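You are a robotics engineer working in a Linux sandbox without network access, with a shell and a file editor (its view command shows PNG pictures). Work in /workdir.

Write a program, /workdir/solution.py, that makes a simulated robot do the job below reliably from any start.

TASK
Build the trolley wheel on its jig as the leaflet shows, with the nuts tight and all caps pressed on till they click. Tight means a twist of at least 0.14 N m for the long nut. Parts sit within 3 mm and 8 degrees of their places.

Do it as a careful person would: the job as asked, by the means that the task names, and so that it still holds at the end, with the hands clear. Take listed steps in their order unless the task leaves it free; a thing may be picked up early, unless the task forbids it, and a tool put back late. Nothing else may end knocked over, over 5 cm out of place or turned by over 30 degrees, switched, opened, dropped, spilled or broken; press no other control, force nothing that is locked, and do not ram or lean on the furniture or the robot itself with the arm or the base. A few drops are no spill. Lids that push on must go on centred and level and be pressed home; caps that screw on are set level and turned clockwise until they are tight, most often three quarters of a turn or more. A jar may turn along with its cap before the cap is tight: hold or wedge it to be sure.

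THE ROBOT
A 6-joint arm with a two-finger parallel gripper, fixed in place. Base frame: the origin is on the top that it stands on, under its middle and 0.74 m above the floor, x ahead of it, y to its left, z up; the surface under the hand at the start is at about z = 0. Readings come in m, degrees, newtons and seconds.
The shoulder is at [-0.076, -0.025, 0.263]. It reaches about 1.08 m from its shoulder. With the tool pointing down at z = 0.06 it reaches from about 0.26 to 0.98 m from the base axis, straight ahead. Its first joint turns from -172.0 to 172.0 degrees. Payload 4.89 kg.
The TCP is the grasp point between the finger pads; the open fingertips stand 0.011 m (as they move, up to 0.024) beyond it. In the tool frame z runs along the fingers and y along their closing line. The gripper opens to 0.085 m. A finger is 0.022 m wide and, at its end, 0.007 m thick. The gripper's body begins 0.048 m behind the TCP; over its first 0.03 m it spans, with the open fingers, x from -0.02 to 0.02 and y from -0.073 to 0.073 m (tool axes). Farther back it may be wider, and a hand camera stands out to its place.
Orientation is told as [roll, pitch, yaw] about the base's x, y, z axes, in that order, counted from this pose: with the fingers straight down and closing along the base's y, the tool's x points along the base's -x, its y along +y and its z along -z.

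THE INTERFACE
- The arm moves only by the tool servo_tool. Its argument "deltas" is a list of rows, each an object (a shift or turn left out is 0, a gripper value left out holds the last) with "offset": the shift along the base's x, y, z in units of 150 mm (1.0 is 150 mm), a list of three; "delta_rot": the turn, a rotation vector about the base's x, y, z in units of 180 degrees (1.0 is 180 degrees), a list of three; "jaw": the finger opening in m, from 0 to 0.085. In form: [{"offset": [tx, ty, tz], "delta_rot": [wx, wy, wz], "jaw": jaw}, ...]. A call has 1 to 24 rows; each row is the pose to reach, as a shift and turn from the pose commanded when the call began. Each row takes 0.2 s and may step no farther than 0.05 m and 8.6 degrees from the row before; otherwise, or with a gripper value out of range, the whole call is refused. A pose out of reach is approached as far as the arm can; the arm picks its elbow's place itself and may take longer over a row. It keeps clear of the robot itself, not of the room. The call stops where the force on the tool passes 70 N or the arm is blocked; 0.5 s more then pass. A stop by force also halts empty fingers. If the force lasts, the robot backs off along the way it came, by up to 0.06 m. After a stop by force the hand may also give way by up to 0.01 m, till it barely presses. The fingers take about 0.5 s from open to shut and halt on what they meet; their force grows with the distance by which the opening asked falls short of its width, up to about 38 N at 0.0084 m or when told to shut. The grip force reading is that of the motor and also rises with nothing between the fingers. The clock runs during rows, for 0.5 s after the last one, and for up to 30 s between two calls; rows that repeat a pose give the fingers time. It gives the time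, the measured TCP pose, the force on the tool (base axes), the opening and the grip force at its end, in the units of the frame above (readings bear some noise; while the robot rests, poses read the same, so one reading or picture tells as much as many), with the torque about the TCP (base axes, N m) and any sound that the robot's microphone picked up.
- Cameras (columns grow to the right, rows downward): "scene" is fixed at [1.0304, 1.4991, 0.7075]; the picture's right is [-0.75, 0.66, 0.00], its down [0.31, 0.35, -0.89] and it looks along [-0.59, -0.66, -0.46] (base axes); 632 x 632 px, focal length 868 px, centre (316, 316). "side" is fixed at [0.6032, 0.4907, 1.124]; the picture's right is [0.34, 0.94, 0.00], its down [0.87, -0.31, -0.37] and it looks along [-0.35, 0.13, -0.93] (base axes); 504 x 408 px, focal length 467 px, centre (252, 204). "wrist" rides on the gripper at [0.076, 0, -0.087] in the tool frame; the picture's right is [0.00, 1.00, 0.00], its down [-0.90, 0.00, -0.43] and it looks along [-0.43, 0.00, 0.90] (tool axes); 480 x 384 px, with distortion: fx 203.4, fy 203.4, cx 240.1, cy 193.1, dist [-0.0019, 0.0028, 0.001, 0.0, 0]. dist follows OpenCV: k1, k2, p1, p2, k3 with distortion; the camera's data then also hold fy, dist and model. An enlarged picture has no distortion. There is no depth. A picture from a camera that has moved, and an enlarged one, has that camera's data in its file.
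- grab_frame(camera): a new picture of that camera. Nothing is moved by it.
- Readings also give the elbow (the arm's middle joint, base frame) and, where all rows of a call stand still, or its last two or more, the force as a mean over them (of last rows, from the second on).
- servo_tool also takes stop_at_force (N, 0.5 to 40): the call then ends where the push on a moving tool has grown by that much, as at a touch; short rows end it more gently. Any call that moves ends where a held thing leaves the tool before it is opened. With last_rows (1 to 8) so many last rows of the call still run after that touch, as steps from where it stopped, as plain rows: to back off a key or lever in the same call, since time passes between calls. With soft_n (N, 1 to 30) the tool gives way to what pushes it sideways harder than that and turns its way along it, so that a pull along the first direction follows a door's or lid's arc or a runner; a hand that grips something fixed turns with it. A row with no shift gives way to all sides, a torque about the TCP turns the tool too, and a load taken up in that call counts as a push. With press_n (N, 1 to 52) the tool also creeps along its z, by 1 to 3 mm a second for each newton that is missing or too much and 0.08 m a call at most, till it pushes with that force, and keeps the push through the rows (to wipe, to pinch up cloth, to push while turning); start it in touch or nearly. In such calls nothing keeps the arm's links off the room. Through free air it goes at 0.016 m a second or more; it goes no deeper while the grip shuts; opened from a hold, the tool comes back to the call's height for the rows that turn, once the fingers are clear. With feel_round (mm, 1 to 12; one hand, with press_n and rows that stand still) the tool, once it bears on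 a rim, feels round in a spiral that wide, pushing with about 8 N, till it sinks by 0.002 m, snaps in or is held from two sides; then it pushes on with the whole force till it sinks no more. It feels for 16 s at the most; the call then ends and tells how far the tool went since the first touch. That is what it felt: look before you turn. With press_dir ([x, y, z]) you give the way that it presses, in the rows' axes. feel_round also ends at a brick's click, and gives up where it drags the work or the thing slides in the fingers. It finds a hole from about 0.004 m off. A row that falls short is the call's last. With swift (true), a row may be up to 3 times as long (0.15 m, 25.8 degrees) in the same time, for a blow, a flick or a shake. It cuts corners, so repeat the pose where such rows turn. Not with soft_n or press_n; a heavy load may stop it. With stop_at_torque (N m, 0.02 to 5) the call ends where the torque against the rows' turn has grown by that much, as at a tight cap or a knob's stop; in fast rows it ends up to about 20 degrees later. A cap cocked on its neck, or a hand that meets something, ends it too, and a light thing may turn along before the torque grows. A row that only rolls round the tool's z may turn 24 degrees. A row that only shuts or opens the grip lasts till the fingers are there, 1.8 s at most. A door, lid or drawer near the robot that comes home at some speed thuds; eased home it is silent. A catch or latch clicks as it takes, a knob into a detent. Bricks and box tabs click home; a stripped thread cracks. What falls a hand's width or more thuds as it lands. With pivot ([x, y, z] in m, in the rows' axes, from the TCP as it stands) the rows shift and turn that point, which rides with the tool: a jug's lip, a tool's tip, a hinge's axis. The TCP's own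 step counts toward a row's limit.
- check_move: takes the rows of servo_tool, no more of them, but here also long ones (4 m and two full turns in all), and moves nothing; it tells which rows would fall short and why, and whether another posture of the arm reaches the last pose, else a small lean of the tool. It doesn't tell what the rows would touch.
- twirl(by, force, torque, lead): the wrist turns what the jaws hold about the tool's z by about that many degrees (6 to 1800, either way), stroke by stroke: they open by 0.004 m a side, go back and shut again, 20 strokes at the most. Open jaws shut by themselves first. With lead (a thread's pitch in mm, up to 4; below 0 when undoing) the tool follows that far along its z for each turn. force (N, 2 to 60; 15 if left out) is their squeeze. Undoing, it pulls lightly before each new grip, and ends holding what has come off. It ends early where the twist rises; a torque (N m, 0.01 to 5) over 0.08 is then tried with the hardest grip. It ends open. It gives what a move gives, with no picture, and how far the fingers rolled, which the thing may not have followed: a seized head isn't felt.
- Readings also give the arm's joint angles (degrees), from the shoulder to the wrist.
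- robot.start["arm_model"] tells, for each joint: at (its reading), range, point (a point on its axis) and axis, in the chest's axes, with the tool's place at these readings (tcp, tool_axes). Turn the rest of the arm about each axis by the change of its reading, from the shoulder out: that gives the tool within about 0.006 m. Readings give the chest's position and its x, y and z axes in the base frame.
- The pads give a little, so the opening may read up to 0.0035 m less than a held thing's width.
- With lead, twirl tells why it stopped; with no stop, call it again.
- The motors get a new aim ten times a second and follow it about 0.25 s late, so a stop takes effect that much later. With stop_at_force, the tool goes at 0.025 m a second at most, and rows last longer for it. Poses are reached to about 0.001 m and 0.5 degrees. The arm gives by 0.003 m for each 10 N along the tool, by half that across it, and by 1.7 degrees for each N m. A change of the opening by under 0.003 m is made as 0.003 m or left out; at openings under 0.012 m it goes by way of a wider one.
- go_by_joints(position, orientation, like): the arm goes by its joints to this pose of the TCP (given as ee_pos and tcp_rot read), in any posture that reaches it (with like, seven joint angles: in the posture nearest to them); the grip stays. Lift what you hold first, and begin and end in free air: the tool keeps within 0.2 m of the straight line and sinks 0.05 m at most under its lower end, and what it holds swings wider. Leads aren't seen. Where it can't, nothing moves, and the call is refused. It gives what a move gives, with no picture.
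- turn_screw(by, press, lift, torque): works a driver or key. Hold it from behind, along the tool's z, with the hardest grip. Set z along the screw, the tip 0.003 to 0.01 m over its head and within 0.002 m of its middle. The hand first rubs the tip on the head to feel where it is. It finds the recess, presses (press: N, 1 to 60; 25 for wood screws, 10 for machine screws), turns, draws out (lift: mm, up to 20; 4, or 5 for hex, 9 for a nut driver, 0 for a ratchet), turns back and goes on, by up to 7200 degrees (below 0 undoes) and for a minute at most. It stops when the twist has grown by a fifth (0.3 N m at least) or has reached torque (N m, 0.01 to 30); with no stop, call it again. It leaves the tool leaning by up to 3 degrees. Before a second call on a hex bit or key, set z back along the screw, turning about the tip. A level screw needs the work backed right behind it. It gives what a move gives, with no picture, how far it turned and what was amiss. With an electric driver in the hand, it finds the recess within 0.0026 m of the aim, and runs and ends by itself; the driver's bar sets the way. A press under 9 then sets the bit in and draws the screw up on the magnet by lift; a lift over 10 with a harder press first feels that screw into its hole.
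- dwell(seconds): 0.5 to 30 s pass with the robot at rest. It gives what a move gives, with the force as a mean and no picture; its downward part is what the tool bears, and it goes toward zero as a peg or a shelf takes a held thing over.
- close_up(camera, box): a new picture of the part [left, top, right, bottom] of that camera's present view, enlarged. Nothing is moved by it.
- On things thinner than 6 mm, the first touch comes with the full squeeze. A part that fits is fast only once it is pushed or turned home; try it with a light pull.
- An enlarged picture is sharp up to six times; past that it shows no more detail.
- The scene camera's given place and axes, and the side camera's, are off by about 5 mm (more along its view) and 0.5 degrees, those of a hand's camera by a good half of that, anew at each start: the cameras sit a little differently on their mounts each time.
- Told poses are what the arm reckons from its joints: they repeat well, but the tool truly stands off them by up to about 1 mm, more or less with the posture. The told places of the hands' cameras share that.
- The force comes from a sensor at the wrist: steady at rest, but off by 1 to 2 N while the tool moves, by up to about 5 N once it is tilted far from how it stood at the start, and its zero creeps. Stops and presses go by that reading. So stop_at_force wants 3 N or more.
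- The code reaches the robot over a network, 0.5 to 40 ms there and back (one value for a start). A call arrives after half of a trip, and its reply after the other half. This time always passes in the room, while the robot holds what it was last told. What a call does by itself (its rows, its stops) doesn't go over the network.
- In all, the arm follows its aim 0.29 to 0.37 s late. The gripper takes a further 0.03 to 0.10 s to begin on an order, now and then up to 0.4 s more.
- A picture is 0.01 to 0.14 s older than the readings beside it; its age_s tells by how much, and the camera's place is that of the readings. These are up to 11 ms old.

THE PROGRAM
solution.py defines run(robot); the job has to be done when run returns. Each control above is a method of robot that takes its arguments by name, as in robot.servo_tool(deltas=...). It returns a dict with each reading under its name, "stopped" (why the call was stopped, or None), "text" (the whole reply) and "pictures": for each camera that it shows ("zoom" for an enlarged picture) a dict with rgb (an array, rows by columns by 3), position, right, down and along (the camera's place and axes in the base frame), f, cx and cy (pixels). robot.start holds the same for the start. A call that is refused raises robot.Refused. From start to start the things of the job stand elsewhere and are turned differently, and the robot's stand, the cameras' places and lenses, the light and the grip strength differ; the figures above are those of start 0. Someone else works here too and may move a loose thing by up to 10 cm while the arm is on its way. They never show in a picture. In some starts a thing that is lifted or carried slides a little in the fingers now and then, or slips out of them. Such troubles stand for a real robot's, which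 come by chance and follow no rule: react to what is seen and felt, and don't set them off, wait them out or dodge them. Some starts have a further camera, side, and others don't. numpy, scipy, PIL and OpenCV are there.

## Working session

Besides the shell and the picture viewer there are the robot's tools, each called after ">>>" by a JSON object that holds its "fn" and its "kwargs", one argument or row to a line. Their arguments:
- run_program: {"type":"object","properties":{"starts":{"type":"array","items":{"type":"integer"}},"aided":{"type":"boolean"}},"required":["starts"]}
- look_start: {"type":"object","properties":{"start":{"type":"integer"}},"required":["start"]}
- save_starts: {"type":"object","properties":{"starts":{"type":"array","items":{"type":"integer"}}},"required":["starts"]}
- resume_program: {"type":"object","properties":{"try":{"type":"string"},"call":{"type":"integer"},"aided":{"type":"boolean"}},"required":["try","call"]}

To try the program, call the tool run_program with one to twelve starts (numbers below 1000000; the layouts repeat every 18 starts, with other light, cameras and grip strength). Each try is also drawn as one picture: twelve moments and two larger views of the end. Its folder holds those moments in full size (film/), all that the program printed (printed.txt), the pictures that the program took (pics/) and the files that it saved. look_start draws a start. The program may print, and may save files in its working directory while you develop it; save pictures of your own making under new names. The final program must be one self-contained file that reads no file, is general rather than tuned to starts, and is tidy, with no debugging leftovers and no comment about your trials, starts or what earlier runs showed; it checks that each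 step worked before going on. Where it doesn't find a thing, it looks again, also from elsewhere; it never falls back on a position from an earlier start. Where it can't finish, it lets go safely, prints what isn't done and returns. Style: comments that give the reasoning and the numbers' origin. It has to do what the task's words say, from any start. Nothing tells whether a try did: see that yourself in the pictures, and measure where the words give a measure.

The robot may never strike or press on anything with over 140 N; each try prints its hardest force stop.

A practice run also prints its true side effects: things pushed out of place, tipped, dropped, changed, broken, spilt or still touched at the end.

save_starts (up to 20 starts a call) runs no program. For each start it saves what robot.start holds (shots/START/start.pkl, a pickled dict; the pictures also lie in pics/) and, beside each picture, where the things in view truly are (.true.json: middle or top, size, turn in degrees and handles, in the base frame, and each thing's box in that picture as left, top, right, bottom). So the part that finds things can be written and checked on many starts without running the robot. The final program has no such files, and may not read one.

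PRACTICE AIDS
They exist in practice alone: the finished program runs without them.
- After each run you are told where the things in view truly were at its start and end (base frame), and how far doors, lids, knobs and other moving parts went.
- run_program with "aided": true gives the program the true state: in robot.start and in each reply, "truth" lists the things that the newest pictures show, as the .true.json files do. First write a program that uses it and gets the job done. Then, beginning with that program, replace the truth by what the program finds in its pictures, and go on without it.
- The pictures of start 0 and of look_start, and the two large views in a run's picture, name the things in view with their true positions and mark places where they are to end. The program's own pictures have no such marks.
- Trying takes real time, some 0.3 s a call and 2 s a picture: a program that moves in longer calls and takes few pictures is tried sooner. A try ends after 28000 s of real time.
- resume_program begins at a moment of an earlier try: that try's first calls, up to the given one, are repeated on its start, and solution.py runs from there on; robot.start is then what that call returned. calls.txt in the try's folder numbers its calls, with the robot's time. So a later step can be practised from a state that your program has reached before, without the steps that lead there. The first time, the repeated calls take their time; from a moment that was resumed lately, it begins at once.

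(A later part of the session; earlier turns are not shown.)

```bash
cd /workdir; cat src/30_view.py src/40_arm.py
```

```text
# ---------------------------------------------------------------- fitting shapes to pictures

def fingertip_reach(opening):
    """How far the fingertips stand beyond the TCP: they swing on 57 mm links from 11 mm when
    open to 24 mm when shut."""
    return np.sqrt(0.05715 ** 2 - (opening / 2 - 0.0057) ** 2) - 0.0328


def in_fingers(points, opening):
    """Which points (tool frame) lie in the pads, their thicker backs or the linkage behind."""
    x, out = np.abs(points[..., 0]), np.abs(points[..., 1]) - opening / 2
    back = fingertip_reach(opening) - points[..., 2]
    finger = (x < 0.012) & (out > -0.0005) & (back > -0.001) & (out < np.where(back > 0.005, 0.016, 0.009))
    return finger | ((x < 0.02) & (back > 0.037) & (out > (0.037 - back) / 2) & (out < 0.04))


class View:
    """One picture, with the hand's state when it was taken."""

    def __init__(self, picture, tool, opening, mount):
        self.rgb, self.tool, self.opening = picture["rgb"], tool, opening
        self.f, self.centre = picture["f"], np.array([picture["cx"], picture["cy"]]) - 0.5
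        axes = np.c_[picture["right"], picture["down"], picture["along"]]
        self.told = shift(*picture["position"]) @ turn(Rotation.from_matrix(axes).as_rotvec())
        self.remount(mount)
        self._slopes = {}

    def remount(self, mount):
        self.pose = self.told @ nudged(np.eye(4), mount)
        self.eye = self.pose[:3, 3]

    def project(self, points):
        local = (points - self.eye) @ self.pose[:3, :3]
        return self.centre + self.f * local[..., :2] / np.maximum(local[..., 2:], 1e-6)

    def on_level(self, pixels, z):
        pixels = np.asarray(pixels, float)
        rays = np.concatenate([(pixels - self.centre) / self.f, np.ones_like(pixels[..., :1])], -1)
        rays = rays @ self.pose[:3, :3].T
        return self.eye + rays * (z - self.eye[2]) / rays[..., 2:]

    def pixel_size(self, point):
        return np.linalg.norm(point - self.eye) / self.f

    def shows(self, points, margin=4):
        pixels = self.project(points)
        return np.all((pixels > margin) & (pixels < np.array(self.rgb.shape[1::-1]) - margin), axis=-1)

    def sample(self, image, points):
        """An image of this picture's size, read at a grid of points; zero outside."""
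        return cv2.remap(image, self.project(points).astype(np.float32), None, cv2.INTER_LINEAR)

    def slope(self, pixels, normals, blur):
        """The colour's change across an edge at these pixels, in units of the picture's grain."""
        if blur not in self._slopes:
            image = cv2.GaussianBlur(np.sqrt(self.rgb + np.float32(20)), (0, 0), blur)
            slopes = cv2.Sobel(image, -1, 1, 0), cv2.Sobel(image, -1, 0, 1)
            grain = np.median(np.linalg.norm(slopes[0][::3, ::3], axis=-1)) + 0.1 / blur
            self._slopes[blur] = [slope / grain for slope in slopes]
        dx, dy = (cv2.remap(slope, pixels.astype(np.float32), None, cv2.INTER_LINEAR) for slope in self._slopes[blur])
        normals = normals.astype(np.float32)
        across = dx * normals[..., :1] + dy * normals[..., 1:]
        along = dx * normals[..., 1:] - dy * normals[..., :1]
        # An edge that runs another way doesn't count.
        return np.maximum(np.sqrt((across ** 2).sum(-1)) - np.sqrt((along ** 2).sum(-1)), 0)

    def visible_edges(self, shape, pose, others=()):
        """The shape's unhidden edge points (own frame), with their pixels and normals there."""
        points, tangents = shape.edges(apply(inverse(pose), self.eye))
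        world = apply(pose, points)
        sight = self.eye - world
        sight /= np.linalg.norm(sight, axis=1, keepdims=True)
        rays = world[:, None] + sight[:, None] * np.geomspace(0.0006, 0.09, 36)[:, None]
        hidden = in_fingers(apply(inverse(self.tool), rays), self.opening)
        for other, place in ((shape, pose), *others):
            hidden |= other.contains(apply(inverse(place), rays))
        keep = self.shows(world) & ~hidden.any(1)
        pixels = self.project(world[keep])
        run = self.project(apply(pose, points + tangents * 1e-5)[keep]) - pixels
        run /= np.linalg.norm(run, axis=1, keepdims=True) + 1e-12
        return points[keep], pixels, run[:, ::-1] * [-1, 1]

    def nearest_edges(self, pixels, normals, reach):
        """How far along each normal the picture's edge lies, and how sure that edge is (0 to 1)."""
        steps = np.arange(-reach - 0.5, reach + 0.6, 0.5)
        slope = self.slope(pixels[:, None] + steps[:, None] * normals[:, None], normals[:, None], 1.0)
        peak = (slope[:, 1:-1] >= slope[:, :-2]) & (slope[:, 1:-1] > slope[:, 2:])
        sure = peak * np.clip((slope[:, 1:-1] - 1.5) / (slope[:, 1:-1] + 2), 0, 1)
        best = np.argmax(sure * np.exp(-0.5 * (steps[1:-1] / reach) ** 2), axis=1)
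        rows = np.arange(len(best))
        before, at, after = (slope[rows, best + k] for k in range(3))
        vertex = np.clip(0.5 * (before - after) / np.minimum(before - 2 * at + after, -1e-6), -0.5, 0.5)
        return steps[best + 1] + 0.5 * vertex, sure[rows, best]


def search(view, shape, guesses, span, ways=(X, Y), others=(), count=3):
    """The poses whose edges lie best on the picture's, each guess being slid along two ways."""
    pixel = view.pixel_size(guesses[0][:3, 3])
    stride = max(1.5 * pixel, span / 14)
    blur = float(np.clip(np.round(stride / pixel) / 2 + 0.5, 1, 4))
    line = np.arange(-np.ceil(span / stride), np.ceil(span / stride) + 1) * stride
    slides = np.stack(np.meshgrid(line, line), -1).reshape(-1, 2) @ np.array(ways)
    found = []
    for guess in guesses:
        points, _, normals = view.visible_edges(shape, guess, others)
        if len(points) < 20:
            continue
        every = len(points) // 200 + 1
        slope = view.slope(view.project(apply(guess, points[::every]) + slides[:, None]), normals[::every], blur)
        score = (slope / (slope + 4)).mean(1).reshape(len(line), -1)
        tops = np.flatnonzero(score >= cv2.dilate(score, np.ones((3, 3), np.uint8)))
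        found += [(score.flat[k], shift(*slides[k]) @ guess) for k in tops]
    best = [pose for _, pose in sorted(found, key=lambda item: -item[0])[:count]]
    if stride > 2 * pixel:  # edges that run close together are easily taken for each other
        best = [fine for pose in best for fine in search(view, shape, [pose], 2.5 * stride, ways, others, 1)]
    return best


def refine(view, shape, pose, freedom, others=(), reaches=(5, 4, 3, 2, 2, 1.5)):
    """Pull the shape's edges onto the picture's edges, from so many pixels away.

    Each row of freedom is a way that the pose may change (shift, turn; base axes), as long as
    it plausibly does. Gives the pose and the share of edges that match.
    """
    freedom, strayed = np.array(freedom, float), np.zeros(len(freedom))
    for reach in reaches:
        points, pixels, normals = view.visible_edges(shape, pose, others)
        if len(points) < 20:
            return pose, 0.0
        gap, sure = view.nearest_edges(pixels, normals, reach)
        moves = [view.project(apply(nudged(pose, way * 1e-3), points)) - pixels for way in freedom]
        slope = np.stack([(move * normals).sum(1) * 1e3 for move in moves], 1)
        # An edge is good to half a pixel; neighbours share their errors, so ten count as one.
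        weight = 0.1 * sure / (1 + (gap / (0.35 * reach)) ** 2) / 0.5 ** 2
        step = np.linalg.solve(slope.T @ (slope * weight[:, None]) + np.eye(len(freedom)),
                               slope.T @ (gap * weight) - strayed)
        pose, strayed = nudged(pose, step @ freedom), strayed + step
    return pose, float(np.mean(np.minimum(2 * sure, 1) * (np.abs(gap) < 1.2)))


def ways(shifts=(), turns=()):
    return [np.r_[way, 0, 0, 0] for way in shifts] + [np.r_[0, 0, 0, way] for way in turns]


LEVEL_WAYS = ways([X * 0.01, Y * 0.01], [Z * 0.2])
ALL_WAYS = ways(np.eye(3) * 0.01, np.eye(3) * 0.2)


def best_fit(view, shape, guesses, span, freedom, others=(), slides=(X, Y)):
    fits = [refine(view, shape, start, freedom, others) for start in search(view, shape, guesses, span, slides, others)]
    return max(fits, key=lambda fit: fit[1], default=(guesses[0], 0.0))


def askew_fit(view, shape, middle, span, others, most):
    """The best fit among all attitudes that are tilted by up to so many degrees."""
    guesses = []
    for tilt in range(0, most + 1, 15):
        # Tilted, its middle is at least this high, and so nearer along the line of sight.
        height = max(middle[2], shape.radius * np.sin(tilt * DEG) + shape.height / 2 * abs(np.cos(tilt * DEG)))
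        guesses += [shift(*view.on_level(view.project(middle), height)) @ spin(way) @ turn(X * tilt * DEG)
                    @ spin(roll) @ shift(*-shape.middle) for roll in ((0, 30) if shape is NUT else (0,))
                    for way in np.linspace(0, 360, int(24 * np.sin(tilt * DEG)) + 1, endpoint=False)]
    fits = [(guesses[0], 0.0)]
    for start in search(view, shape, guesses, span, others=others, count=8):
        rough, _ = refine(view, shape, start, ALL_WAYS, others, (14, 11, 8, 6, 4))
        rolls = [rough @ spin(roll) for roll in range(0, shape.symmetry or 1, 5)]
        fits.append(best_fit(view, shape, rolls, 0.002, ALL_WAYS, others))
    return max(fits, key=lambda fit: fit[1])


def triangulate(views, shape, pose, others=()):
    """A pose from the first view, put right in depth by the second. Gives it and its match there."""
    sight = apply(pose, shape.middle) - views[0].eye
    sight /= np.linalg.norm(sight)
    aside = np.cross(sight, views[1].eye - views[0].eye)
    second, match = best_fit(views[1], shape, [pose], 0.01, ALL_WAYS, others, (sight, 0.25 * aside / np.linalg.norm(aside)))
    rays = [apply(fit, shape.middle) - view.eye for fit, view in zip((pose, second), views)]
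    first, other = np.linalg.lstsq(np.c_[rays[0], -rays[1]], views[1].eye - views[0].eye, rcond=None)[0]
    middle = (views[0].eye + first * rays[0] + views[1].eye + other * rays[1]) / 2
    pose = nudged(pose, step_between(pose, second) / 2)
    return shift(*middle - apply(pose, shape.middle)) @ pose, match


# ---------------------------------------------------------------- the arm

class Trouble(Exception):
    """A step didn't work."""


class Arm:
    """Straight moves, the grip and the hand camera, in terms of poses."""
    OPEN = 0.085
    STIFFNESS = 2500  # N/m along the fingers, as measured by pressing on the hub

    def __init__(self, robot):
        self.robot = robot
        self.axis = np.array(robot.start["arm_model"]["point"][0][:2]) + robot.start["chest position"][:2]
        self.mount = np.zeros(6)  # how the camera truly sits, against its told place
        self.held = None  # the part in the fingers, with its pose in the tool frame
        self.heard = ""
        self._read(robot.start)
        self.aim = self.pose  # the pose that the robot was last told to hold
        self.lens = self.frame("wrist")
        self.camera = inverse(self.pose) @ self.lens.told

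    def _read(self, reply):
        attitude = turn(Rotation.from_euler("xyz", reply["tcp_rot"], degrees=True).as_rotvec())
        self.pose = shift(*reply["ee_pos"]) @ attitude @ TOOL_DOWN
        self.opening = reply["grip_width"]
        self.force = np.array(reply.get("mean force", reply["wrist_force"]), float)
        self.twist = reply["moment"][2]
        self.heard += str(reply.get("heard", ""))
        return reply

    def call(self, control, **arguments):
        try:
            return self._read(getattr(self.robot, control)(**arguments))
        except self.robot.Refused as refusal:
            raise Trouble(f"the robot refused {control}: {refusal}") from refusal

    @property
    def tips(self):
        """The point midway between the fingertips."""
        return apply(self.pose, [0, 0, fingertip_reach(self.opening)])

    def arm_bearing(self, point):
        """The first joint's angle with the tool upright over this point: by the arm's model the
        wrist stands 0.1335 m to the side of the arm's plane."""
        arm = point[:2] - self.axis
        return bearing_of(arm) - np.arcsin(min(1, 0.1335 / np.linalg.norm(arm))) / DEG

    def wrist_roll(self, pose):
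        """The tool's yaw against the arm's plane; the last joint allows 170 degrees each way."""
        return wrap(yaw_of(pose) - self.arm_bearing(pose[:3, 3]))

    def between(self, start, end, shares):
        """Poses on the straight way from start to end, rolling the way round that the wrist can."""
        roll = self.wrist_roll(end) - self.wrist_roll(start)
        roll += wrap(self.arm_bearing(end[:3, 3]) - self.arm_bearing(start[:3, 3]))
        rest = np.r_[end[:3, 3] - start[:3, 3], rotvec_of(spin(-roll) @ end @ inverse(start))]
        return [nudged(nudged(start, rest * share), np.r_[0, 0, 0, Z * roll * DEG * share]) for share in shares]

    def path(self, corners, stride):
        """Rows from the aim through the corners; a row may step 0.05 m and 8.6 degrees at most."""
        poses = []
        for start, end in zip([self.aim, *corners], corners):
            first, second = self.between(start, end, [0, 0.01])
            step = np.abs(step_between(first, second)) * 100
            count = int(max(np.linalg.norm(step[:3]) / stride, np.linalg.norm(step[3:]) / (7.5 * DEG))) + 1
            poses += self.between(start, end, np.arange(1, count + 1) / count)
        return poses

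    def rows(self, poses, jaw=None):
        grip = {} if jaw is None else {"jaw": float(np.clip(jaw, 0, self.OPEN))}
        rows, last = [], np.zeros(3)
        for pose in poses:
            offset, rotvec = np.split(step_between(self.aim, pose), 2)
            if np.linalg.norm(rotvec - last) > np.pi:  # past half a turn, go on the same way round
                rotvec *= 1 - 2 * np.pi / np.linalg.norm(rotvec)
            rows.append({"offset": (offset / 0.15).tolist(), "delta_rot": (rotvec / np.pi).tolist(), **grip})
            last = rotvec
        return rows

    def reaches(self, corners):
        """Whether the arm could follow the straight ways through these poses."""
        poses = [pose for start, end in zip([self.aim, *corners], corners)
                 for pose in self.between(start, end, [0.34, 0.67, 1])]
        try:
            return "would fall short" not in self.robot.check_move(deltas=self.rows(poses))
        except self.robot.Refused:
            return False

    def error(self, target):
        return np.linalg.norm(target[:3, 3] - self.pose[:3, 3])

    def move(self, corners, jaw=None, stride=0.04, **options):
        """Run through the poses. Gives why the robot stopped early, or None."""
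        poses = self.path(corners, stride)
        while poses:
            piece, poses = poses[:24], poses[24:]
            stopped = self.call("servo_tool", deltas=self.rows(piece, jaw), **options)["stopped"]
            if not stopped and self.error(piece[-1]) < 0.008:
                self.aim = piece[-1]
                continue
            self.aim = self.pose
            if "left the tool" not in (stopped or ""):
                return stopped or "out of reach"
            if self.held:
                raise Trouble(f"the {self.held.shape.name} slipped out of the fingers")
            # Empty fingers that come off something they pressed on are taken for a loss, too.
            reached = int(np.argmin([self.error(pose) for pose in piece]))
            poses = self.path(piece[reached:] + poses, stride)
        return None

    def go(self, corners, jaw=None, stride=0.04, exact=False):
        """A move through free air that has to arrive; an exact one is trimmed to 0.35 mm."""
        target = corners[-1]
        for _ in range(5):
            stopped = self.move(corners, jaw, stride)
            if stopped and (stopped != "out of reach" or self.error(target) > 0.015):
                raise Trouble(f"the arm didn't get to {np.round(target[:3, 3], 3)}: {stopped}")
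            # Part of what is left over is lasting sag, so the aim is drawn toward the reading.
            self.aim = nudged(self.aim, 0.6 * step_between(self.aim, self.pose))
            if self.error(target) < (0.00035 if exact else 0.002):
                return
            # The joints stick for steps under about 1 mm: step aside and come back instead.
            aside = shift(*apply(spin(self.arm_bearing(target[:3, 3])), [-0.002, 0.002, 0.002])) @ target
            corners = [aside, aside, target]

    def feel(self, target, stride=0.005):
        """Move until a light touch (the moving sensor is off by 2 N). Gives how far short that came."""
        return self.error(target) if self.move([target], stride=stride, stop_at_force=4) else 0.0

    def push(self, lowest, most):
        """Press straight down, 15 N more at a step, until the fingertips are down to the lowest
        level, something snaps or the force is at its most. Gives the level that they got to."""
        zero, start, self.heard = self.force, self.aim, ""
        for _ in range(20):
            *aside, force = self.force - zero
            if self.tips[2] < lowest or force > most - 8 or "snap" in self.heard:
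                break
            # The loaded arm strains sideways, too; it is given way there, 0.15 mm per N and 1.5 mm in all.
            given = (self.aim - start)[:2, 3]
            give = np.clip(given + np.multiply(aside, 0.15 * MM), -1.5 * MM, 1.5 * MM) - given
            deeper = shift(*give, -min(15, most - force) / self.STIFFNESS) @ self.aim
            stopped = self.call("servo_tool", deltas=self.rows([deeper] * 3))["stopped"]
            self.aim = self.pose if stopped else deeper
            if stopped and (self.held or "left the tool" not in stopped):
                break
        return self.tips[2]

    def grip(self, opening):
        self.call("servo_tool", deltas=self.rows([self.aim], opening))
        return self.opening

    def squeeze(self, width):
        """The full force comes 8.4 mm under a thing's width. Asking for no less keeps the fingers
        from snapping shut, and shoving the work aside, if they slip."""
        return self.grip(width - 0.0095)

    def frame(self, camera):
        picture = self.robot.grab_frame(camera=camera)["pictures"][camera]
        return View(picture, self.pose, self.opening, self.mount * (camera == "wrist"))

    def look(self, point, radius):
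        """A close-up from the hand that holds a ball of this radius about the point."""
        lens, (height, width) = self.lens, self.lens.rgb.shape[:2]
        local = apply(inverse(self.pose @ self.camera @ nudged(np.eye(4), self.mount)), point)
        depth = max(local[2], 0.01)
        # Past six times, an enlarged picture shows no more detail.
        half = np.clip(lens.f * radius * np.linalg.norm(local) / depth ** 2, height / 12, height / 2)
        half = np.array([half * width / height, half])
        middle = np.clip(lens.centre + lens.f * local[:2] / depth, half, [width, height] - half)
        reply = self.robot.close_up(camera="wrist", box=np.r_[middle - half, middle + half].tolist())
        return View(reply["pictures"]["zoom"], self.pose, self.opening, self.mount)
```

```bash
cd /workdir; cat src/45_jig.py src/50_bench.py
```

```text
# ---------------------------------------------------------------- the jig, and the camera's true seat

def tints(rgb):
    """Brightness, and green against red and blue against green, all as logarithms."""
    red, green, blue = np.moveaxis(np.log(rgb.astype(np.float32) + 12), -1, 0)
    return np.stack([(red + green + blue) / 3, green - red, blue - green], -1)


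def ramp(value, zero, one):
    return np.clip((value - zero) / (one - zero), 0, 1).astype(np.float32)


def level_grid(frame, xs, ys, z):
    return apply(frame, np.stack([*np.meshgrid(xs, ys), np.full((len(ys), len(xs)), z)], -1))


def peaks(score, least, apart_by):
    """The flat indices of a map's summits, the highest first."""
    tops = np.flatnonzero((score >= cv2.dilate(score, np.ones((apart_by, apart_by), np.uint8))) & (score > least))
    return tops[np.argsort(-score.flat[tops])]


def spot_jig(view):
    """Where a picture shows the jig's ring of yellow blocks, if it does."""
    cell = 3 * MM
    line = np.arange(-0.9, 0.9, cell)
    grid = level_grid(np.eye(4), line, line, 0.05)
    _, green, blue = np.moveaxis(tints(view.rgb), -1, 0)
    yellow = view.sample(ramp(blue, -0.55, -0.85) * (green > -0.5), grid)
    radius = np.hypot(*np.mgrid[-30:31, -30:31]) * cell / MM
    ring, rest = (radius > 32) & (radius < 54), (radius < 20) | ((radius > 70) & (radius < 90))
    score = cv2.filter2D(yellow, -1, ring / ring.sum() - rest / rest.sum())
    score[np.abs(np.hypot(grid[..., 0], grid[..., 1]) - 0.55) > 0.3] = 0  # where the arm can work
    # The blocks fill 0.6 of the ring; signs and small parts reach half of that.
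    return [shift(*grid.reshape(-1, 3)[k, :2]) for k in peaks(score, 0.35, 31)[:2]]


def find_jig(arm):
    """Spot the jig from any camera, then confirm it from straight above."""
    high = 0.38  # clears the leaflet, the tallest thing on the bench

    def views():
        yield from (arm.frame(camera) for camera in ("scene", "side") if camera in arm.robot.start["pictures"])
        for roll in (0, 90, 160, -90):
            place = [*arm.aim[:2, 3], high]
            arm.go([tool_pose(place, arm.arm_bearing(np.array(place)) + roll)])
            yield arm.look(apply(arm.pose, [0, 0, high]), 1)

    arm.go([shift(z=max(high - arm.pose[2, 3], 0)) @ arm.aim], jaw=arm.OPEN)
    for view in views():
        for rough in spot_jig(view):
            place = rough[:3, 3]
            yaw = arm.arm_bearing(place) - 45
            arm.go([tool_pose(place + Z * high, yaw)])
            for better in spot_jig(arm.look(place, 0.2))[:1]:
                arm.go([tool_pose(better[:3, 3] + Z * 0.26, yaw)])
                close = arm.look(better[:3, 3] + Z * 0.05, 0.09)
                pose, match = best_fit(close, JIG, [better @ spin(angle) for angle in range(0, 90, 5)], 0.02,
                                       ways(np.eye(3) * 0.01, [Z * 0.1]))
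                if match > 0.5:
                    return shift(z=-pose[2, 3]) @ pose
                arm.go([tool_pose(better[:3, 3] + Z * high, yaw)])
    raise Trouble("the jig wasn't found")


def calibrate(arm, jig):
    """Look at the jig from eight poses and solve for the camera's seat together with the jig's place.

    The told seat is some millimetres off, and the fits leave about one. Gives the jig's pose.
    """
    views, seen, foot = [], [], jig[:3, 3]
    for roll, height, ahead in ((-45, 0.24, 0.06), (-45, 0.15, 0), (-135, 0.15, 0.05), (-135, 0.24, 0),
                                (135, 0.24, 0), (135, 0.15, 0.05), (45, 0.15, 0), (45, 0.24, 0.06)):
        yaw = arm.arm_bearing(foot) + roll
        arm.go([tool_pose(foot + apply(spin(yaw), [ahead, 0, height]), yaw)])
        view = arm.look(foot + Z * 0.06, 0.068)
        pose, match = best_fit(view, JIG, [jig], 0.016, ways(np.eye(3) * 0.01, [Z * 0.03]))
        if match > 0.5:
            views.append(view)
            seen.append(pose)
    if len(views) < 6:
        raise Trouble("the jig didn't show well enough to calibrate the hand camera")

    def place(unknowns):
        for view in views:
            view.remount(unknowns[:6])
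        return nudged(jig, np.r_[unknowns[6:8], 0, 0, 0, unknowns[8]])

    def misses(unknowns, marks):
        pose = place(unknowns)
        return np.concatenate([((view.project(apply(pose, points)) - pixels) * normals).sum(1)
                               * sure * view.pixel_size(foot) / MM
                               for view, (points, pixels, normals, sure) in zip(views, marks)])

    unknowns = np.zeros(9)
    for _ in range(3):
        marks = []
        for view, pose in zip(views, seen):
            points, pixels, normals = view.visible_edges(JIG, pose)
            gap, sure = view.nearest_edges(pixels, normals, 2)
            marks.append((points, pixels + gap[:, None] * normals, normals, sure))
        unknowns = least_squares(misses, unknowns, args=(marks,), loss="soft_l1", f_scale=0.15, x_scale=1e-3).x
        solved = place(unknowns)
        seen = [refine(view, JIG, solved, ways([X * 0.01, Y * 0.01], [Z * 0.03]))[0] for view in views]
    if max(apart(pose, solved) for pose in seen) > 0.0015:
        raise Trouble("the views of the jig don't agree")
    arm.mount = unknowns[:6]
    return solved


# ---------------------------------------------------------------- the hand among the things

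class Thing:
    def __init__(self, shape, pose):
        self.shape, self.pose = shape, pose

    def __iter__(self):
        return iter((self.shape, self.pose))

    @property
    def middle(self):
        return apply(self.pose, self.shape.middle)

    @property
    def skin(self):
        return apply(self.pose, self.shape.skin)

    @property
    def rest(self):
        """The tilt at which it would come to rest: on its foot, on its side or on its head."""
        return 90 * round(tilt_of(self.pose) / 90) * self.shape.small

    @property
    def flipped(self):
        return Thing(self.shape, self.pose @ shift(z=self.shape.height) @ turn(X * np.pi))


def hand_boxes(opening, width):
    """The room that the hand takes while it shuts from an opening to a width.

    Each row is a box in the tool frame that runs back without end: x from and to, |y| from and
    to, and the z of its front. They are the pads, their backs, linkage, body, camera and wrist.
    """
    inner, outer, tips = width / 2, opening / 2, fingertip_reach(width)
    return np.array([(-0.011, 0.011, inner, outer + 0.007, tips), (-0.011, 0.011, inner, outer + 0.014, tips - 0.005),
                     (-0.014, 0.014, inner, outer + 0.032, tips - 0.038), (-0.02, 0.02, -0.073, 0.073, -0.048),
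                     (-0.045, 0.045, -0.073, 0.073, -0.078), (0.045, 0.1, -0.025, 0.025, -0.068),
                     (-0.06, 0.06, -0.06, 0.06, -0.15)])


def hand_points(opening, width):
    return np.array([(x, side * y, front - back) for x0, x1, y0, y1, front in hand_boxes(opening, width)
                     for x, y, side, back in product(np.linspace(x0, x1, 4), np.linspace(y0, y1, 5), (1, -1), (0, 0.05))])


def clearance(points, tool, opening, width):
    """The gap between the hand and the points that stand higher than its lowest corner."""
    lowest = apply(tool, hand_points(opening, width))[:, 2].min()
    if lowest < 0.2 * MM:
        return -1.0
    x, y, z = apply(inverse(tool), points[points[:, 2] > lowest - 0.7 * MM]).T
    return min(np.max([x0 - x, x - x1, y0 - np.abs(y), np.abs(y) - y1, z - front], 0).min(initial=1)
               for x0, x1, y0, y1, front in hand_boxes(opening, width))


# A way to place the hand. Its cost counts like millimetres of missing clearance.
Option = namedtuple("Option", "cost tool opening width part", defaults=(Arm.OPEN, Arm.OPEN, None))


class Room:
    """What stands where, and how the hand gets about among it."""

    def __init__(self, arm, jig):
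        self.arm, self.jig = arm, jig
        self.fixed, self.built, self.loose = [Thing(JIG, jig), Thing(STAND, np.eye(4))], [], []

    @property
    def tyre_room(self):
        return Thing(TYRE, raised(self.jig, 0.041))

    def near(self, point, distance, without=None):
        return [thing for thing in self.fixed + self.built + self.loose if thing is not without
                and np.linalg.norm((thing.middle - point)[:2]) < distance + thing.shape.size]

    def filled(self, points, without=None):
        """Which points lie in the bench or in a thing."""
        return np.any([points[..., 2] < 0] + [shape.contains(apply(inverse(pose), points))
                       for shape, pose in self.near(np.zeros(3), 2, without) if shape is not LEAFLET], 0)

    def at_ease(self, point):
        """The nearest place where the upright hand has room in height: 0.38 to 0.85 m from the axis."""
        out = point[:2] - self.arm.axis
        return np.r_[self.arm.axis + out * np.clip(np.linalg.norm(out), 0.38, 0.85) / np.linalg.norm(out), point[2]]

    def ranked(self, options, without=None, also=(), least=0.7 * MM):
        """The options that touch nothing, the best first; 8 mm of clearance are enough."""
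        if not options:
            return
        around = options[0].tool[:3, 3]
        points = np.vstack([thing.skin for thing in (*self.near(around, 0.5, without), *also)])
        points = points[points[:, 2] > 0.3 * (np.linalg.norm((points - around)[:, :2], axis=1) - 0.28)]
        queue = []
        for k, option in enumerate(options):
            roll = self.arm.wrist_roll(option.tool)
            if abs(roll) < 162:
                cost = option.cost + abs(roll - self.arm.wrist_roll(self.arm.aim)) / 180 + max(abs(roll) - 130, 0) / 30
                heapq.heappush(queue, (cost, False, k))
        while queue:
            cost, checked, k = heapq.heappop(queue)
            if checked:
                yield options[k]
            elif (gap := clearance(points, *options[k][1:4])) > least:
                heapq.heappush(queue, (cost + max(8 - gap / MM, 0) ** 2 / 4, True, k))

    def reachable(self, options, without=None, **terms):
        """Those of the ranked options that the arm can reach from above."""
        missed = []
        for option in self.ranked(options, without, **terms):
            if len(missed) < 25 and not any(np.abs(option.tool - tool).max() < 0.02 for tool in missed):
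                if self.arm.reaches([raised(option.tool, 0.03), option.tool]):
                    yield option
                else:
                    missed.append(option.tool)

    def choose(self, options, without=None, **terms):
        return next(self.reachable(options, without, **terms), None)

    def travel(self, target, jaw=None, exact=False):
        """Up, across and down, no higher than the things on the way need: what slips out of the
        fingers then has only a short way to fall."""
        arm, cell, margin = self.arm, 5 * MM, 15 * MM

        def cells(points):
            return tuple(np.clip(points[:, :2] / cell + 250, 0, 499).astype(int).T)

        points = np.vstack([thing.skin for thing in self.near(target[:3, 3], 2)])
        relief = np.full((500, 500), 0.005, np.float32)
        np.maximum.at(relief, cells(points), points[:, 2])
        relief = cv2.dilate(relief, cv2.getStructuringElement(cv2.MORPH_ELLIPSE, (9, 9)))
        probes = hand_points(max(arm.opening, jaw or 0), min(arm.opening, jaw or 1))
        if arm.held:
            probes = np.vstack([probes, arm.held.skin[::7]])
        step = step_between(arm.aim, target)
        swing = abs(arm.wrist_roll(target) - arm.wrist_roll(arm.aim)) * DEG + np.linalg.norm(step[3:5])
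        count = int((np.linalg.norm(step[:2]) + 0.15 * swing) / 0.02) + 3
        poses = arm.between(arm.aim, target, np.linspace(0, 1, count))
        levels = np.array([pose[2, 3] + max((relief[cells(at)] + margin - at[:, 2]).max(), 0)
                           for pose in poses for at in [apply(pose, probes)]])
        # One rise and one fall, each a step wider than needed, since the arm cuts corners.
        levels = np.minimum(np.maximum.accumulate(levels), np.maximum.accumulate(levels[::-1])[::-1])
        levels = np.max([levels, np.r_[levels[1:], 0], np.r_[0, levels[:-1]]], 0)
        corners = [raised(pose, level - pose[2, 3]) for pose, level in zip(poses, levels)]
        arm.go([corners[0], *corners, corners[-1], target], jaw, exact=exact)

    def views_of(self, thing, count=2, slack=0.008):
        """Close-ups of a thing from places well apart, which together give its depth."""
        arm, middle, size = self.arm, thing.middle, thing.shape.size
        marks = apply(thing.pose, np.c_[circle_of(thing.shape.radius, 6), np.full(6, thing.shape.height)])
        options = []
        for yaw, ahead, aside in product(range(0, 360, 30), (0, 0.05), (0, -0.06, 0.06)):
            place = self.at_ease(middle + apply(spin(yaw), [ahead, aside, 0]))
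            tool = tool_pose([*place[:2], max(middle[2] + 0.07, 0.13) + 1.2 * size], yaw)
            lens = tool @ arm.camera
            right, down, depth = apply(inverse(lens), middle)
            rays = marks[:, None] + (lens[:3, 3] - marks[:, None]) * np.linspace(0.02, 0.6, 40)[:, None]
            # Lower in the picture than this, the fingers get in the way.
            if abs(right) + size < 0.95 * depth and -0.8 * depth + size < down < 0.18 * depth:
                hidden = self.filled(rays, thing).any(1).mean()
                options.append(Option(20 * hidden + 15 * apart(lens, shift(*middle)) + 5 * apart(tool, arm.aim), tool))
        views = []
        for _ in range(count):
            option = self.choose([option for option in options
                                  if all(apart(option.tool @ arm.camera, view.pose) > 0.095 for view in views)])
            if option is None:
                raise Trouble(f"there is no way to look at the {thing.shape.name}")
            self.travel(option.tool, arm.OPEN)
            views.append(arm.look(middle, size + slack))
        return views


# ---------------------------------------------------------------- finding the parts

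# Each shape's colour, and the radii in mm between which it shows that colour from above.
LOOKS = {RACK: ("dark", 0, 65), HUB: ("bright", 22, 52), DOME: ("red", 25, 70), DISH: ("red", 25, 70),
         TYRE: ("dark", 72, 105), HUB_CAP: ("dark", 0, 21), BEARING: ("red", 8.4, 11.6), WASHER: ("bright", 5, 10),
         SPACER: ("gold", 0, 8), NUT: ("gold", 0, 8), STUD_CAP: ("gold", 0, 8)}
# What comes to rest on its side, with its axis that high.
ROLLING = {NUT: 8.5 * MM, SPACER: SPACER.radius, STUD_CAP: STUD_CAP.radius, HUB_CAP: HUB_CAP.radius}
# How far each shape may be tilted before it looks the same again, or at all.
TILTS = {NUT: 90, SPACER: 90, BEARING: 90, WASHER: 60, STUD_CAP: 180, HUB_CAP: 180, HUB: 60, DOME: 60, DISH: 60, TYRE: 60}


def resting_poses(shape, foot):
    """The ways in which a shape can stand, and lie, with its middle over this point."""
    step = 10 if shape is NUT else 5
    families = [[shift(*foot) @ spin(yaw) for yaw in range(0, shape.symmetry or 1, step)]]
    if shape in ROLLING:
        families.append([shift(*foot + Z * ROLLING[shape]) @ spin(yaw) @ turn(X * 90 * DEG) @ shift(*-shape.middle)
                         for yaw in range(0, 360 if shape in CAPS else 180, 15)])
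    if shape in CAPS:
        families.append([Thing(shape, shift(*foot)).flipped.pose])
    return families


class Bench(Room):
    """Keeps track of the parts. Its frame has x along the bench, away from the robot."""

    def __init__(self, arm):
        super().__init__(arm, calibrate(arm, find_jig(arm)))
        outward = bearing_of(self.jig[:2, 3] - arm.axis)
        self.frame = shift(*self.jig[:3, 3]) @ spin(outward + wrap(yaw_of(self.jig) + 45 - outward, 90))
        view = arm.look(self.jig[:3, 3], 0.16)
        colours = tints(view.rgb).reshape(-1, 3)
        self.wood = np.median(colours[colours[:, 2] < np.median(colours[:, 2]) + 0.05], 0)
        self.front = yaw_of(self.frame) - 90
        self.survey([RACK])
        if not self.loose:
            raise Trouble("the washer rack wasn't found")
        rack = self.loose.pop()
        if apply(inverse(rack.pose), self.jig[:3, 3])[0] > 0:  # its posts are on the jig's side
            rack.pose = rack.pose @ spin(180)
        # The rack lies toward the bench's front; the leaflet stands at the back, 0.19 m off or more.
        self.front = yaw_of(self.frame) + 90 * np.sign(apply(inverse(self.frame), rack.middle)[1])
        self.fixed += [rack, Thing(LEAFLET, shift(*self.jig[:3, 3]) @ spin(self.front + 90) @ shift(y=0.19))]

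    def tinged(self, view, colour):
        """How much each pixel has of a colour. Against the wood, the tints are about (0.4, 0.2, 0.3)
        for steel, (-0.8, 0.2, 0.3) for rubber, (0, -0.7, 0.2) for red and (0, 0, -0.7) for brass."""
        light, green, blue = np.moveaxis(tints(view.rgb) - self.wood, -1, 0)
        if colour == "gold":
            return ramp(blue, -0.15, -0.4)
        if colour == "red":
            return ramp(green, -0.15, -0.4)
        grey = ramp(blue, 0.06, 0.16) * ramp(green, -0.15, 0)
        return grey * (ramp(light, -0.3, 0) if colour == "bright" else ramp(light, -0.1, -0.9))

    def spots(self, view, look, least):
        """Points at the bench's level behind the patches of a picture that have this look."""
        colour, inner, outer = look
        cell = max(1, outer / 20)
        line = np.arange(-400, 400, cell) * MM
        grid = level_grid(shift(*view.eye[:2]), line, line, 0.015)
        half = int((1.25 * outer + 10) / cell)
        radius = np.hypot(*np.mgrid[-half:half + 1, -half:half + 1]) * cell
        face, around = (radius >= inner) & (radius <= outer), (radius > 1.15 * outer + 5) & (radius < half * cell)
        patches = view.sample(self.tinged(view, colour), grid)
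        if not self.built:  # the jig's yellow blocks
            patches[np.linalg.norm((view.on_level(view.project(grid), 0.05) - self.jig[:3, 3])[..., :2], axis=-1) < 0.058] = 0
        score = cv2.filter2D(patches, -1, face / face.sum() - around / around.sum())
        forward = (grid - self.jig[:3, 3]) @ spin(self.front)[:3, 0]
        score[(forward < -0.2) | (forward > 0.24) | ~view.shows(grid, 8)] = 0  # the leaflet and the floor
        return grid.reshape(-1, 3)[peaks(score, least, int(outer / cell) * 2 + 1)[:16]]

    def feet(self, eye, spot, shape, supports):
        """Where a shape that is seen in line with this spot may rest: on the bench, or on the first
        thing that this line or one just beside it meets."""
        face = Z * 0.7 * shape.height

        def on_line(level):
            return spot + (eye - spot) * (level + face[2] - spot[2]) / (eye[2] - spot[2]) - face

        levels = [0.0]
        line = np.array([on_line(level) for level in np.arange(0.12, 0, -0.5 * MM)])
        for offset in ((0, 0), *circle_of(8 * MM, 4)) if shape.small and supports else ():
            hits = np.any([other.contains(apply(inverse(pose), line + [*offset, 0])) for other, pose in supports], 0)
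            level = line[hits.argmax(), 2] + 0.5 * MM if hits.any() else 0.0
            if all(abs(level - known) > 3 * MM for known in levels):
                levels.append(level)
        if shape is WASHER and any(abs(level - 0.008) < MM for level in levels):
            levels.append(0.017)  # on one of the rack's posts
        return [on_line(level) for level in levels]

    def screens(self, point, without=None):
        """The things that may hide or bear something at this point."""
        return [thing for thing in self.near(point, 0.06, without) if thing.shape not in (LEAFLET, STAND)]

    def resting_fit(self, view, shapes, spot, span, others):
        """The pose, match and shape that best explain a spot as something that rests flat."""
        return max(((*best_fit(view, shape, guesses, span, LEVEL_WAYS, others), shape) for shape in shapes
                    for foot in self.feet(view.eye, spot, shape, others) for guesses in resting_poses(shape, foot)),
                   key=lambda fit: fit[1])

    def inspect(self, thing, shapes):
        """What is at this thing's place, measured from close by; None if it is none of the shapes."""
        span = 0.008 + 0.3 * thing.shape.size
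        views = self.views_of(thing, slack=span)
        others, eye = self.screens(thing.middle, thing), views[0].eye
        face = thing.middle + Z * 0.2 * thing.shape.height
        spot = eye + (face - eye) * (0.015 - eye[2]) / (face[2] - eye[2])
        flat, match, shape = self.resting_fit(views[0], shapes, spot, span, others)
        if match < 0.8:  # a spot at a picture's rim is farther off
            flat, match, shape = max((flat, match, shape), self.resting_fit(views[0], shapes, spot, 2 * span, others),
                                     key=lambda fit: fit[1])
        second, again = best_fit(views[1], shape, [flat], 0.003, LEVEL_WAYS, others)
        pose, match = nudged(flat, step_between(flat, second) / 2), (match + again) / 2 * (apart(flat, second) < 0.0025)
        if match < 0.8:
            for other in shapes:
                askew, first = askew_fit(views[0], other, thing.middle, span, others, TILTS[other])
                askew, again = triangulate(views, other, askew, others)
                # Its freedom alone gains a little, even for something that does rest flat.
                if (first + again) / 2 > match + 0.1 and (match < 0.5 or other is not shape
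                                                          or np.abs(askew - flat)[2].max() > 0.06):
                    pose, match, shape = askew, (first + again) / 2, other
        trace("inspect", views, shape, pose, match, others)
        sunk = min(apply(pose, shape.skin)[:, 2].min(), 0)  # depth is the least sure, and the bench sets a limit
        found = Thing(shape, raised(pose, -sunk if sunk > -0.004 else 0))
        skin = found.skin[::3]
        rests = self.filled(skin - Z * 0.005, thing).any() and self.filled(skin + Z * 0.003, thing).mean() < 0.1
        return found if match > (0.55 if rests else 0.8) else None

    def known(self, point, eye, colour):
        """Whether a known thing of this colour stands in line with the point."""
        sight = (point - eye) / np.linalg.norm(point - eye)
        return any(np.linalg.norm(np.cross(thing.middle - eye, sight)) < 0.9 * thing.shape.size
                   for thing in self.loose + self.built if LOOKS[thing.shape][0] == colour)

    def add(self, found):
        """Note a loose thing, unless it is known already or is a bearing or the spacer on the pin."""
        if found is None or (found.shape in (BEARING, SPACER) and apart(found.pose, self.jig) < 0.005):
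            return
        if not any(np.linalg.norm(found.middle - thing.middle) < min(found.shape.radius, thing.shape.radius)
                   for thing in self.loose + self.built if LOOKS[thing.shape] == LOOKS[found.shape]):
            self.loose.append(found)

    def scan(self, view, wanted, least):
        """Add the wanted things that this picture leads to. Gives the spots that stay unexplained."""
        doubts = []
        for look in sorted({LOOKS[shape] for shape in wanted}, key=lambda look: -look[2]):
            shapes = [shape for shape in LOOKS if LOOKS[shape] == look]
            size = shapes[0].size
            for spot in self.spots(view, look, least):
                if set(self.missing(wanted)) & set(shapes) and not self.known(spot, view.eye, look[0]):
                    span = 0.008 + 0.25 * size
                    close, others = self.arm.look(spot, 1.2 * size + span), self.screens(spot)
                    pose, match, shape = self.resting_fit(close, shapes, spot, span, others)
                    trace("scan", [close], shape, pose, match, others)
                    # Wrong shapes match up to 0.65 where they are small and 0.35 where they are large.
                    if match > (0.72 if size < 0.02 else 0.55):
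                        self.add(Thing(shape, pose))
                    else:
                        foot = max(self.feet(view.eye, spot, shape, others)[:2], key=lambda foot: foot[2])
                        doubts.append((match, Thing(shape, shift(*foot)), shapes, view.eye))
        return doubts

    def missing(self, wanted):
        left = list(wanted)
        for thing in self.loose:
            if thing.shape in left:
                left.remove(thing.shape)
        return left

    def survey(self, wanted, needed=None):
        """Forget the loose things and find them anew, looking across the bench from either side.
        While one that is needed is missing, a second round looks from elsewhere and follows fainter leads."""
        self.loose = []
        for least, stops in ((0.35, ((0.1, 1), (0.3, 1), (-0.1, 1), (-0.1, -1), (0.1, -1), (0.3, -1))),
                             (0.12, ((0.2, -1), (0, -1), (0, 1), (0.2, 1), (0.4, 1)))):
            doubts, visited = [], []
            for along, side in stops:
                if self.missing(wanted):
                    place = self.at_ease(apply(self.frame, [along, -0.04 * side, 0.24]))
                    tool = tool_pose(place, yaw_of(self.frame) + 90 * side)
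                    self.travel(tool, self.arm.OPEN)
                    doubts += self.scan(self.arm.look(apply(tool, [0.02, 0, 0.24]), 0.22), wanted, least)
            # Large things come first, as small ones may lie on them.
            for _, thing, shapes, eye in sorted(doubts, key=lambda doubt: (doubt[1].shape.small, -doubt[0])):
                if (set(self.missing(wanted)) & set(shapes) and RACK not in shapes
                        and sum(other.shape in shapes for other in visited) < 6
                        and not self.known(thing.middle, eye, LOOKS[thing.shape][0])
                        and all(apart(thing.pose, other.pose) > 0.012 for other in visited)):
                    visited.append(thing)
                    with suppress(Trouble):
                        self.add(self.inspect(thing, shapes))
            wanted = [shape for shape in wanted if needed in (shape, None)]

    def pin_down(self, thing):
        found = self.inspect(thing, [thing.shape])
        if found is None:
            raise Trouble(f"the {thing.shape.name} isn't where it was")
        thing.pose = found.pose
        # Where a small part lies, the leaflet doesn't stand.
        for leaflet in self.fixed[3:] if thing.shape.small else ():
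            overlap = apply(inverse(leaflet.pose), thing.skin)[:, 1].max() + 0.006
            leaflet.pose = leaflet.pose @ shift(y=max(overlap, 0))

    def lane(self, dish):
        """Where the dish is best drawn onto the rack, its middle 20 mm short of the edge; the
        direction onto the rack there; and the dish at places along the way."""
        rack, lanes = self.fixed[2], []
        hurdles = np.vstack([thing.skin for thing in self.near(rack.middle, 1, dish) if not thing.shape.small])
        hurdles = cKDTree(hurdles[(hurdles[:, 2] > 0.01) & (hurdles[:, 2] < 0.1), :2])
        for (yaw, edge), along in product(((0, 0.0675), (90, 0.093), (270, 0.093)), np.arange(-0.04, 0.041, 0.01)):
            end = rack.pose @ spin(yaw) @ shift(edge + 0.02, along)
            places = np.linspace(dish.pose[:3, 3] * [1, 1, 0], end[:3, 3], 12)
            blocked = max(DISH.radius + 0.008 - hurdles.query(places[3:, :2])[0].min(), 0)
            lanes.append((20 * blocked + apart(dish.pose, end) + abs(along) / 2, end[:3, 3], -end[:3, 0],
                          [Thing(DISH, shift(*place)) for place in places]))
        return min(lanes, key=lambda lane: lane[0])[1:]

    def bare_spot(self, thing):
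        """A place for a part, with room round it even once the tyre is on, and well in from the edge."""
        frame = shift(*self.jig[:3, 3]) @ spin(self.front)
        spots = level_grid(frame, np.arange(-0.15, 0.151, 0.01), np.arange(-0.5, 0.5, 0.01), 0).reshape(-1, 3)
        lanes = [place for other in self.loose if other.shape is DISH for place in self.lane(other)[2]]
        points = np.vstack([other.skin[::3, :2] for other in self.near(spots[0], 2) + lanes if other.shape is not STAND])
        room = cKDTree(points).query(spots[:, :2])[0] - thing.shape.size
        if thing.shape.small:
            room = np.minimum(room, np.linalg.norm(spots - self.jig[:3, 3], axis=1) - 0.18)
        awkward = np.array([np.linalg.norm(self.at_ease(spot) - spot) for spot in spots]) - thing.shape.radius
        forward = apply(inverse(frame), spots)[:, 0]
        cost = 0.04 * np.linalg.norm(spots - thing.middle, axis=1) + 0.15 * np.maximum(forward - 0.05, 0)
        return spots[np.argmax(np.minimum(room, 0.05) - cost - np.maximum(awkward, 0))]
```

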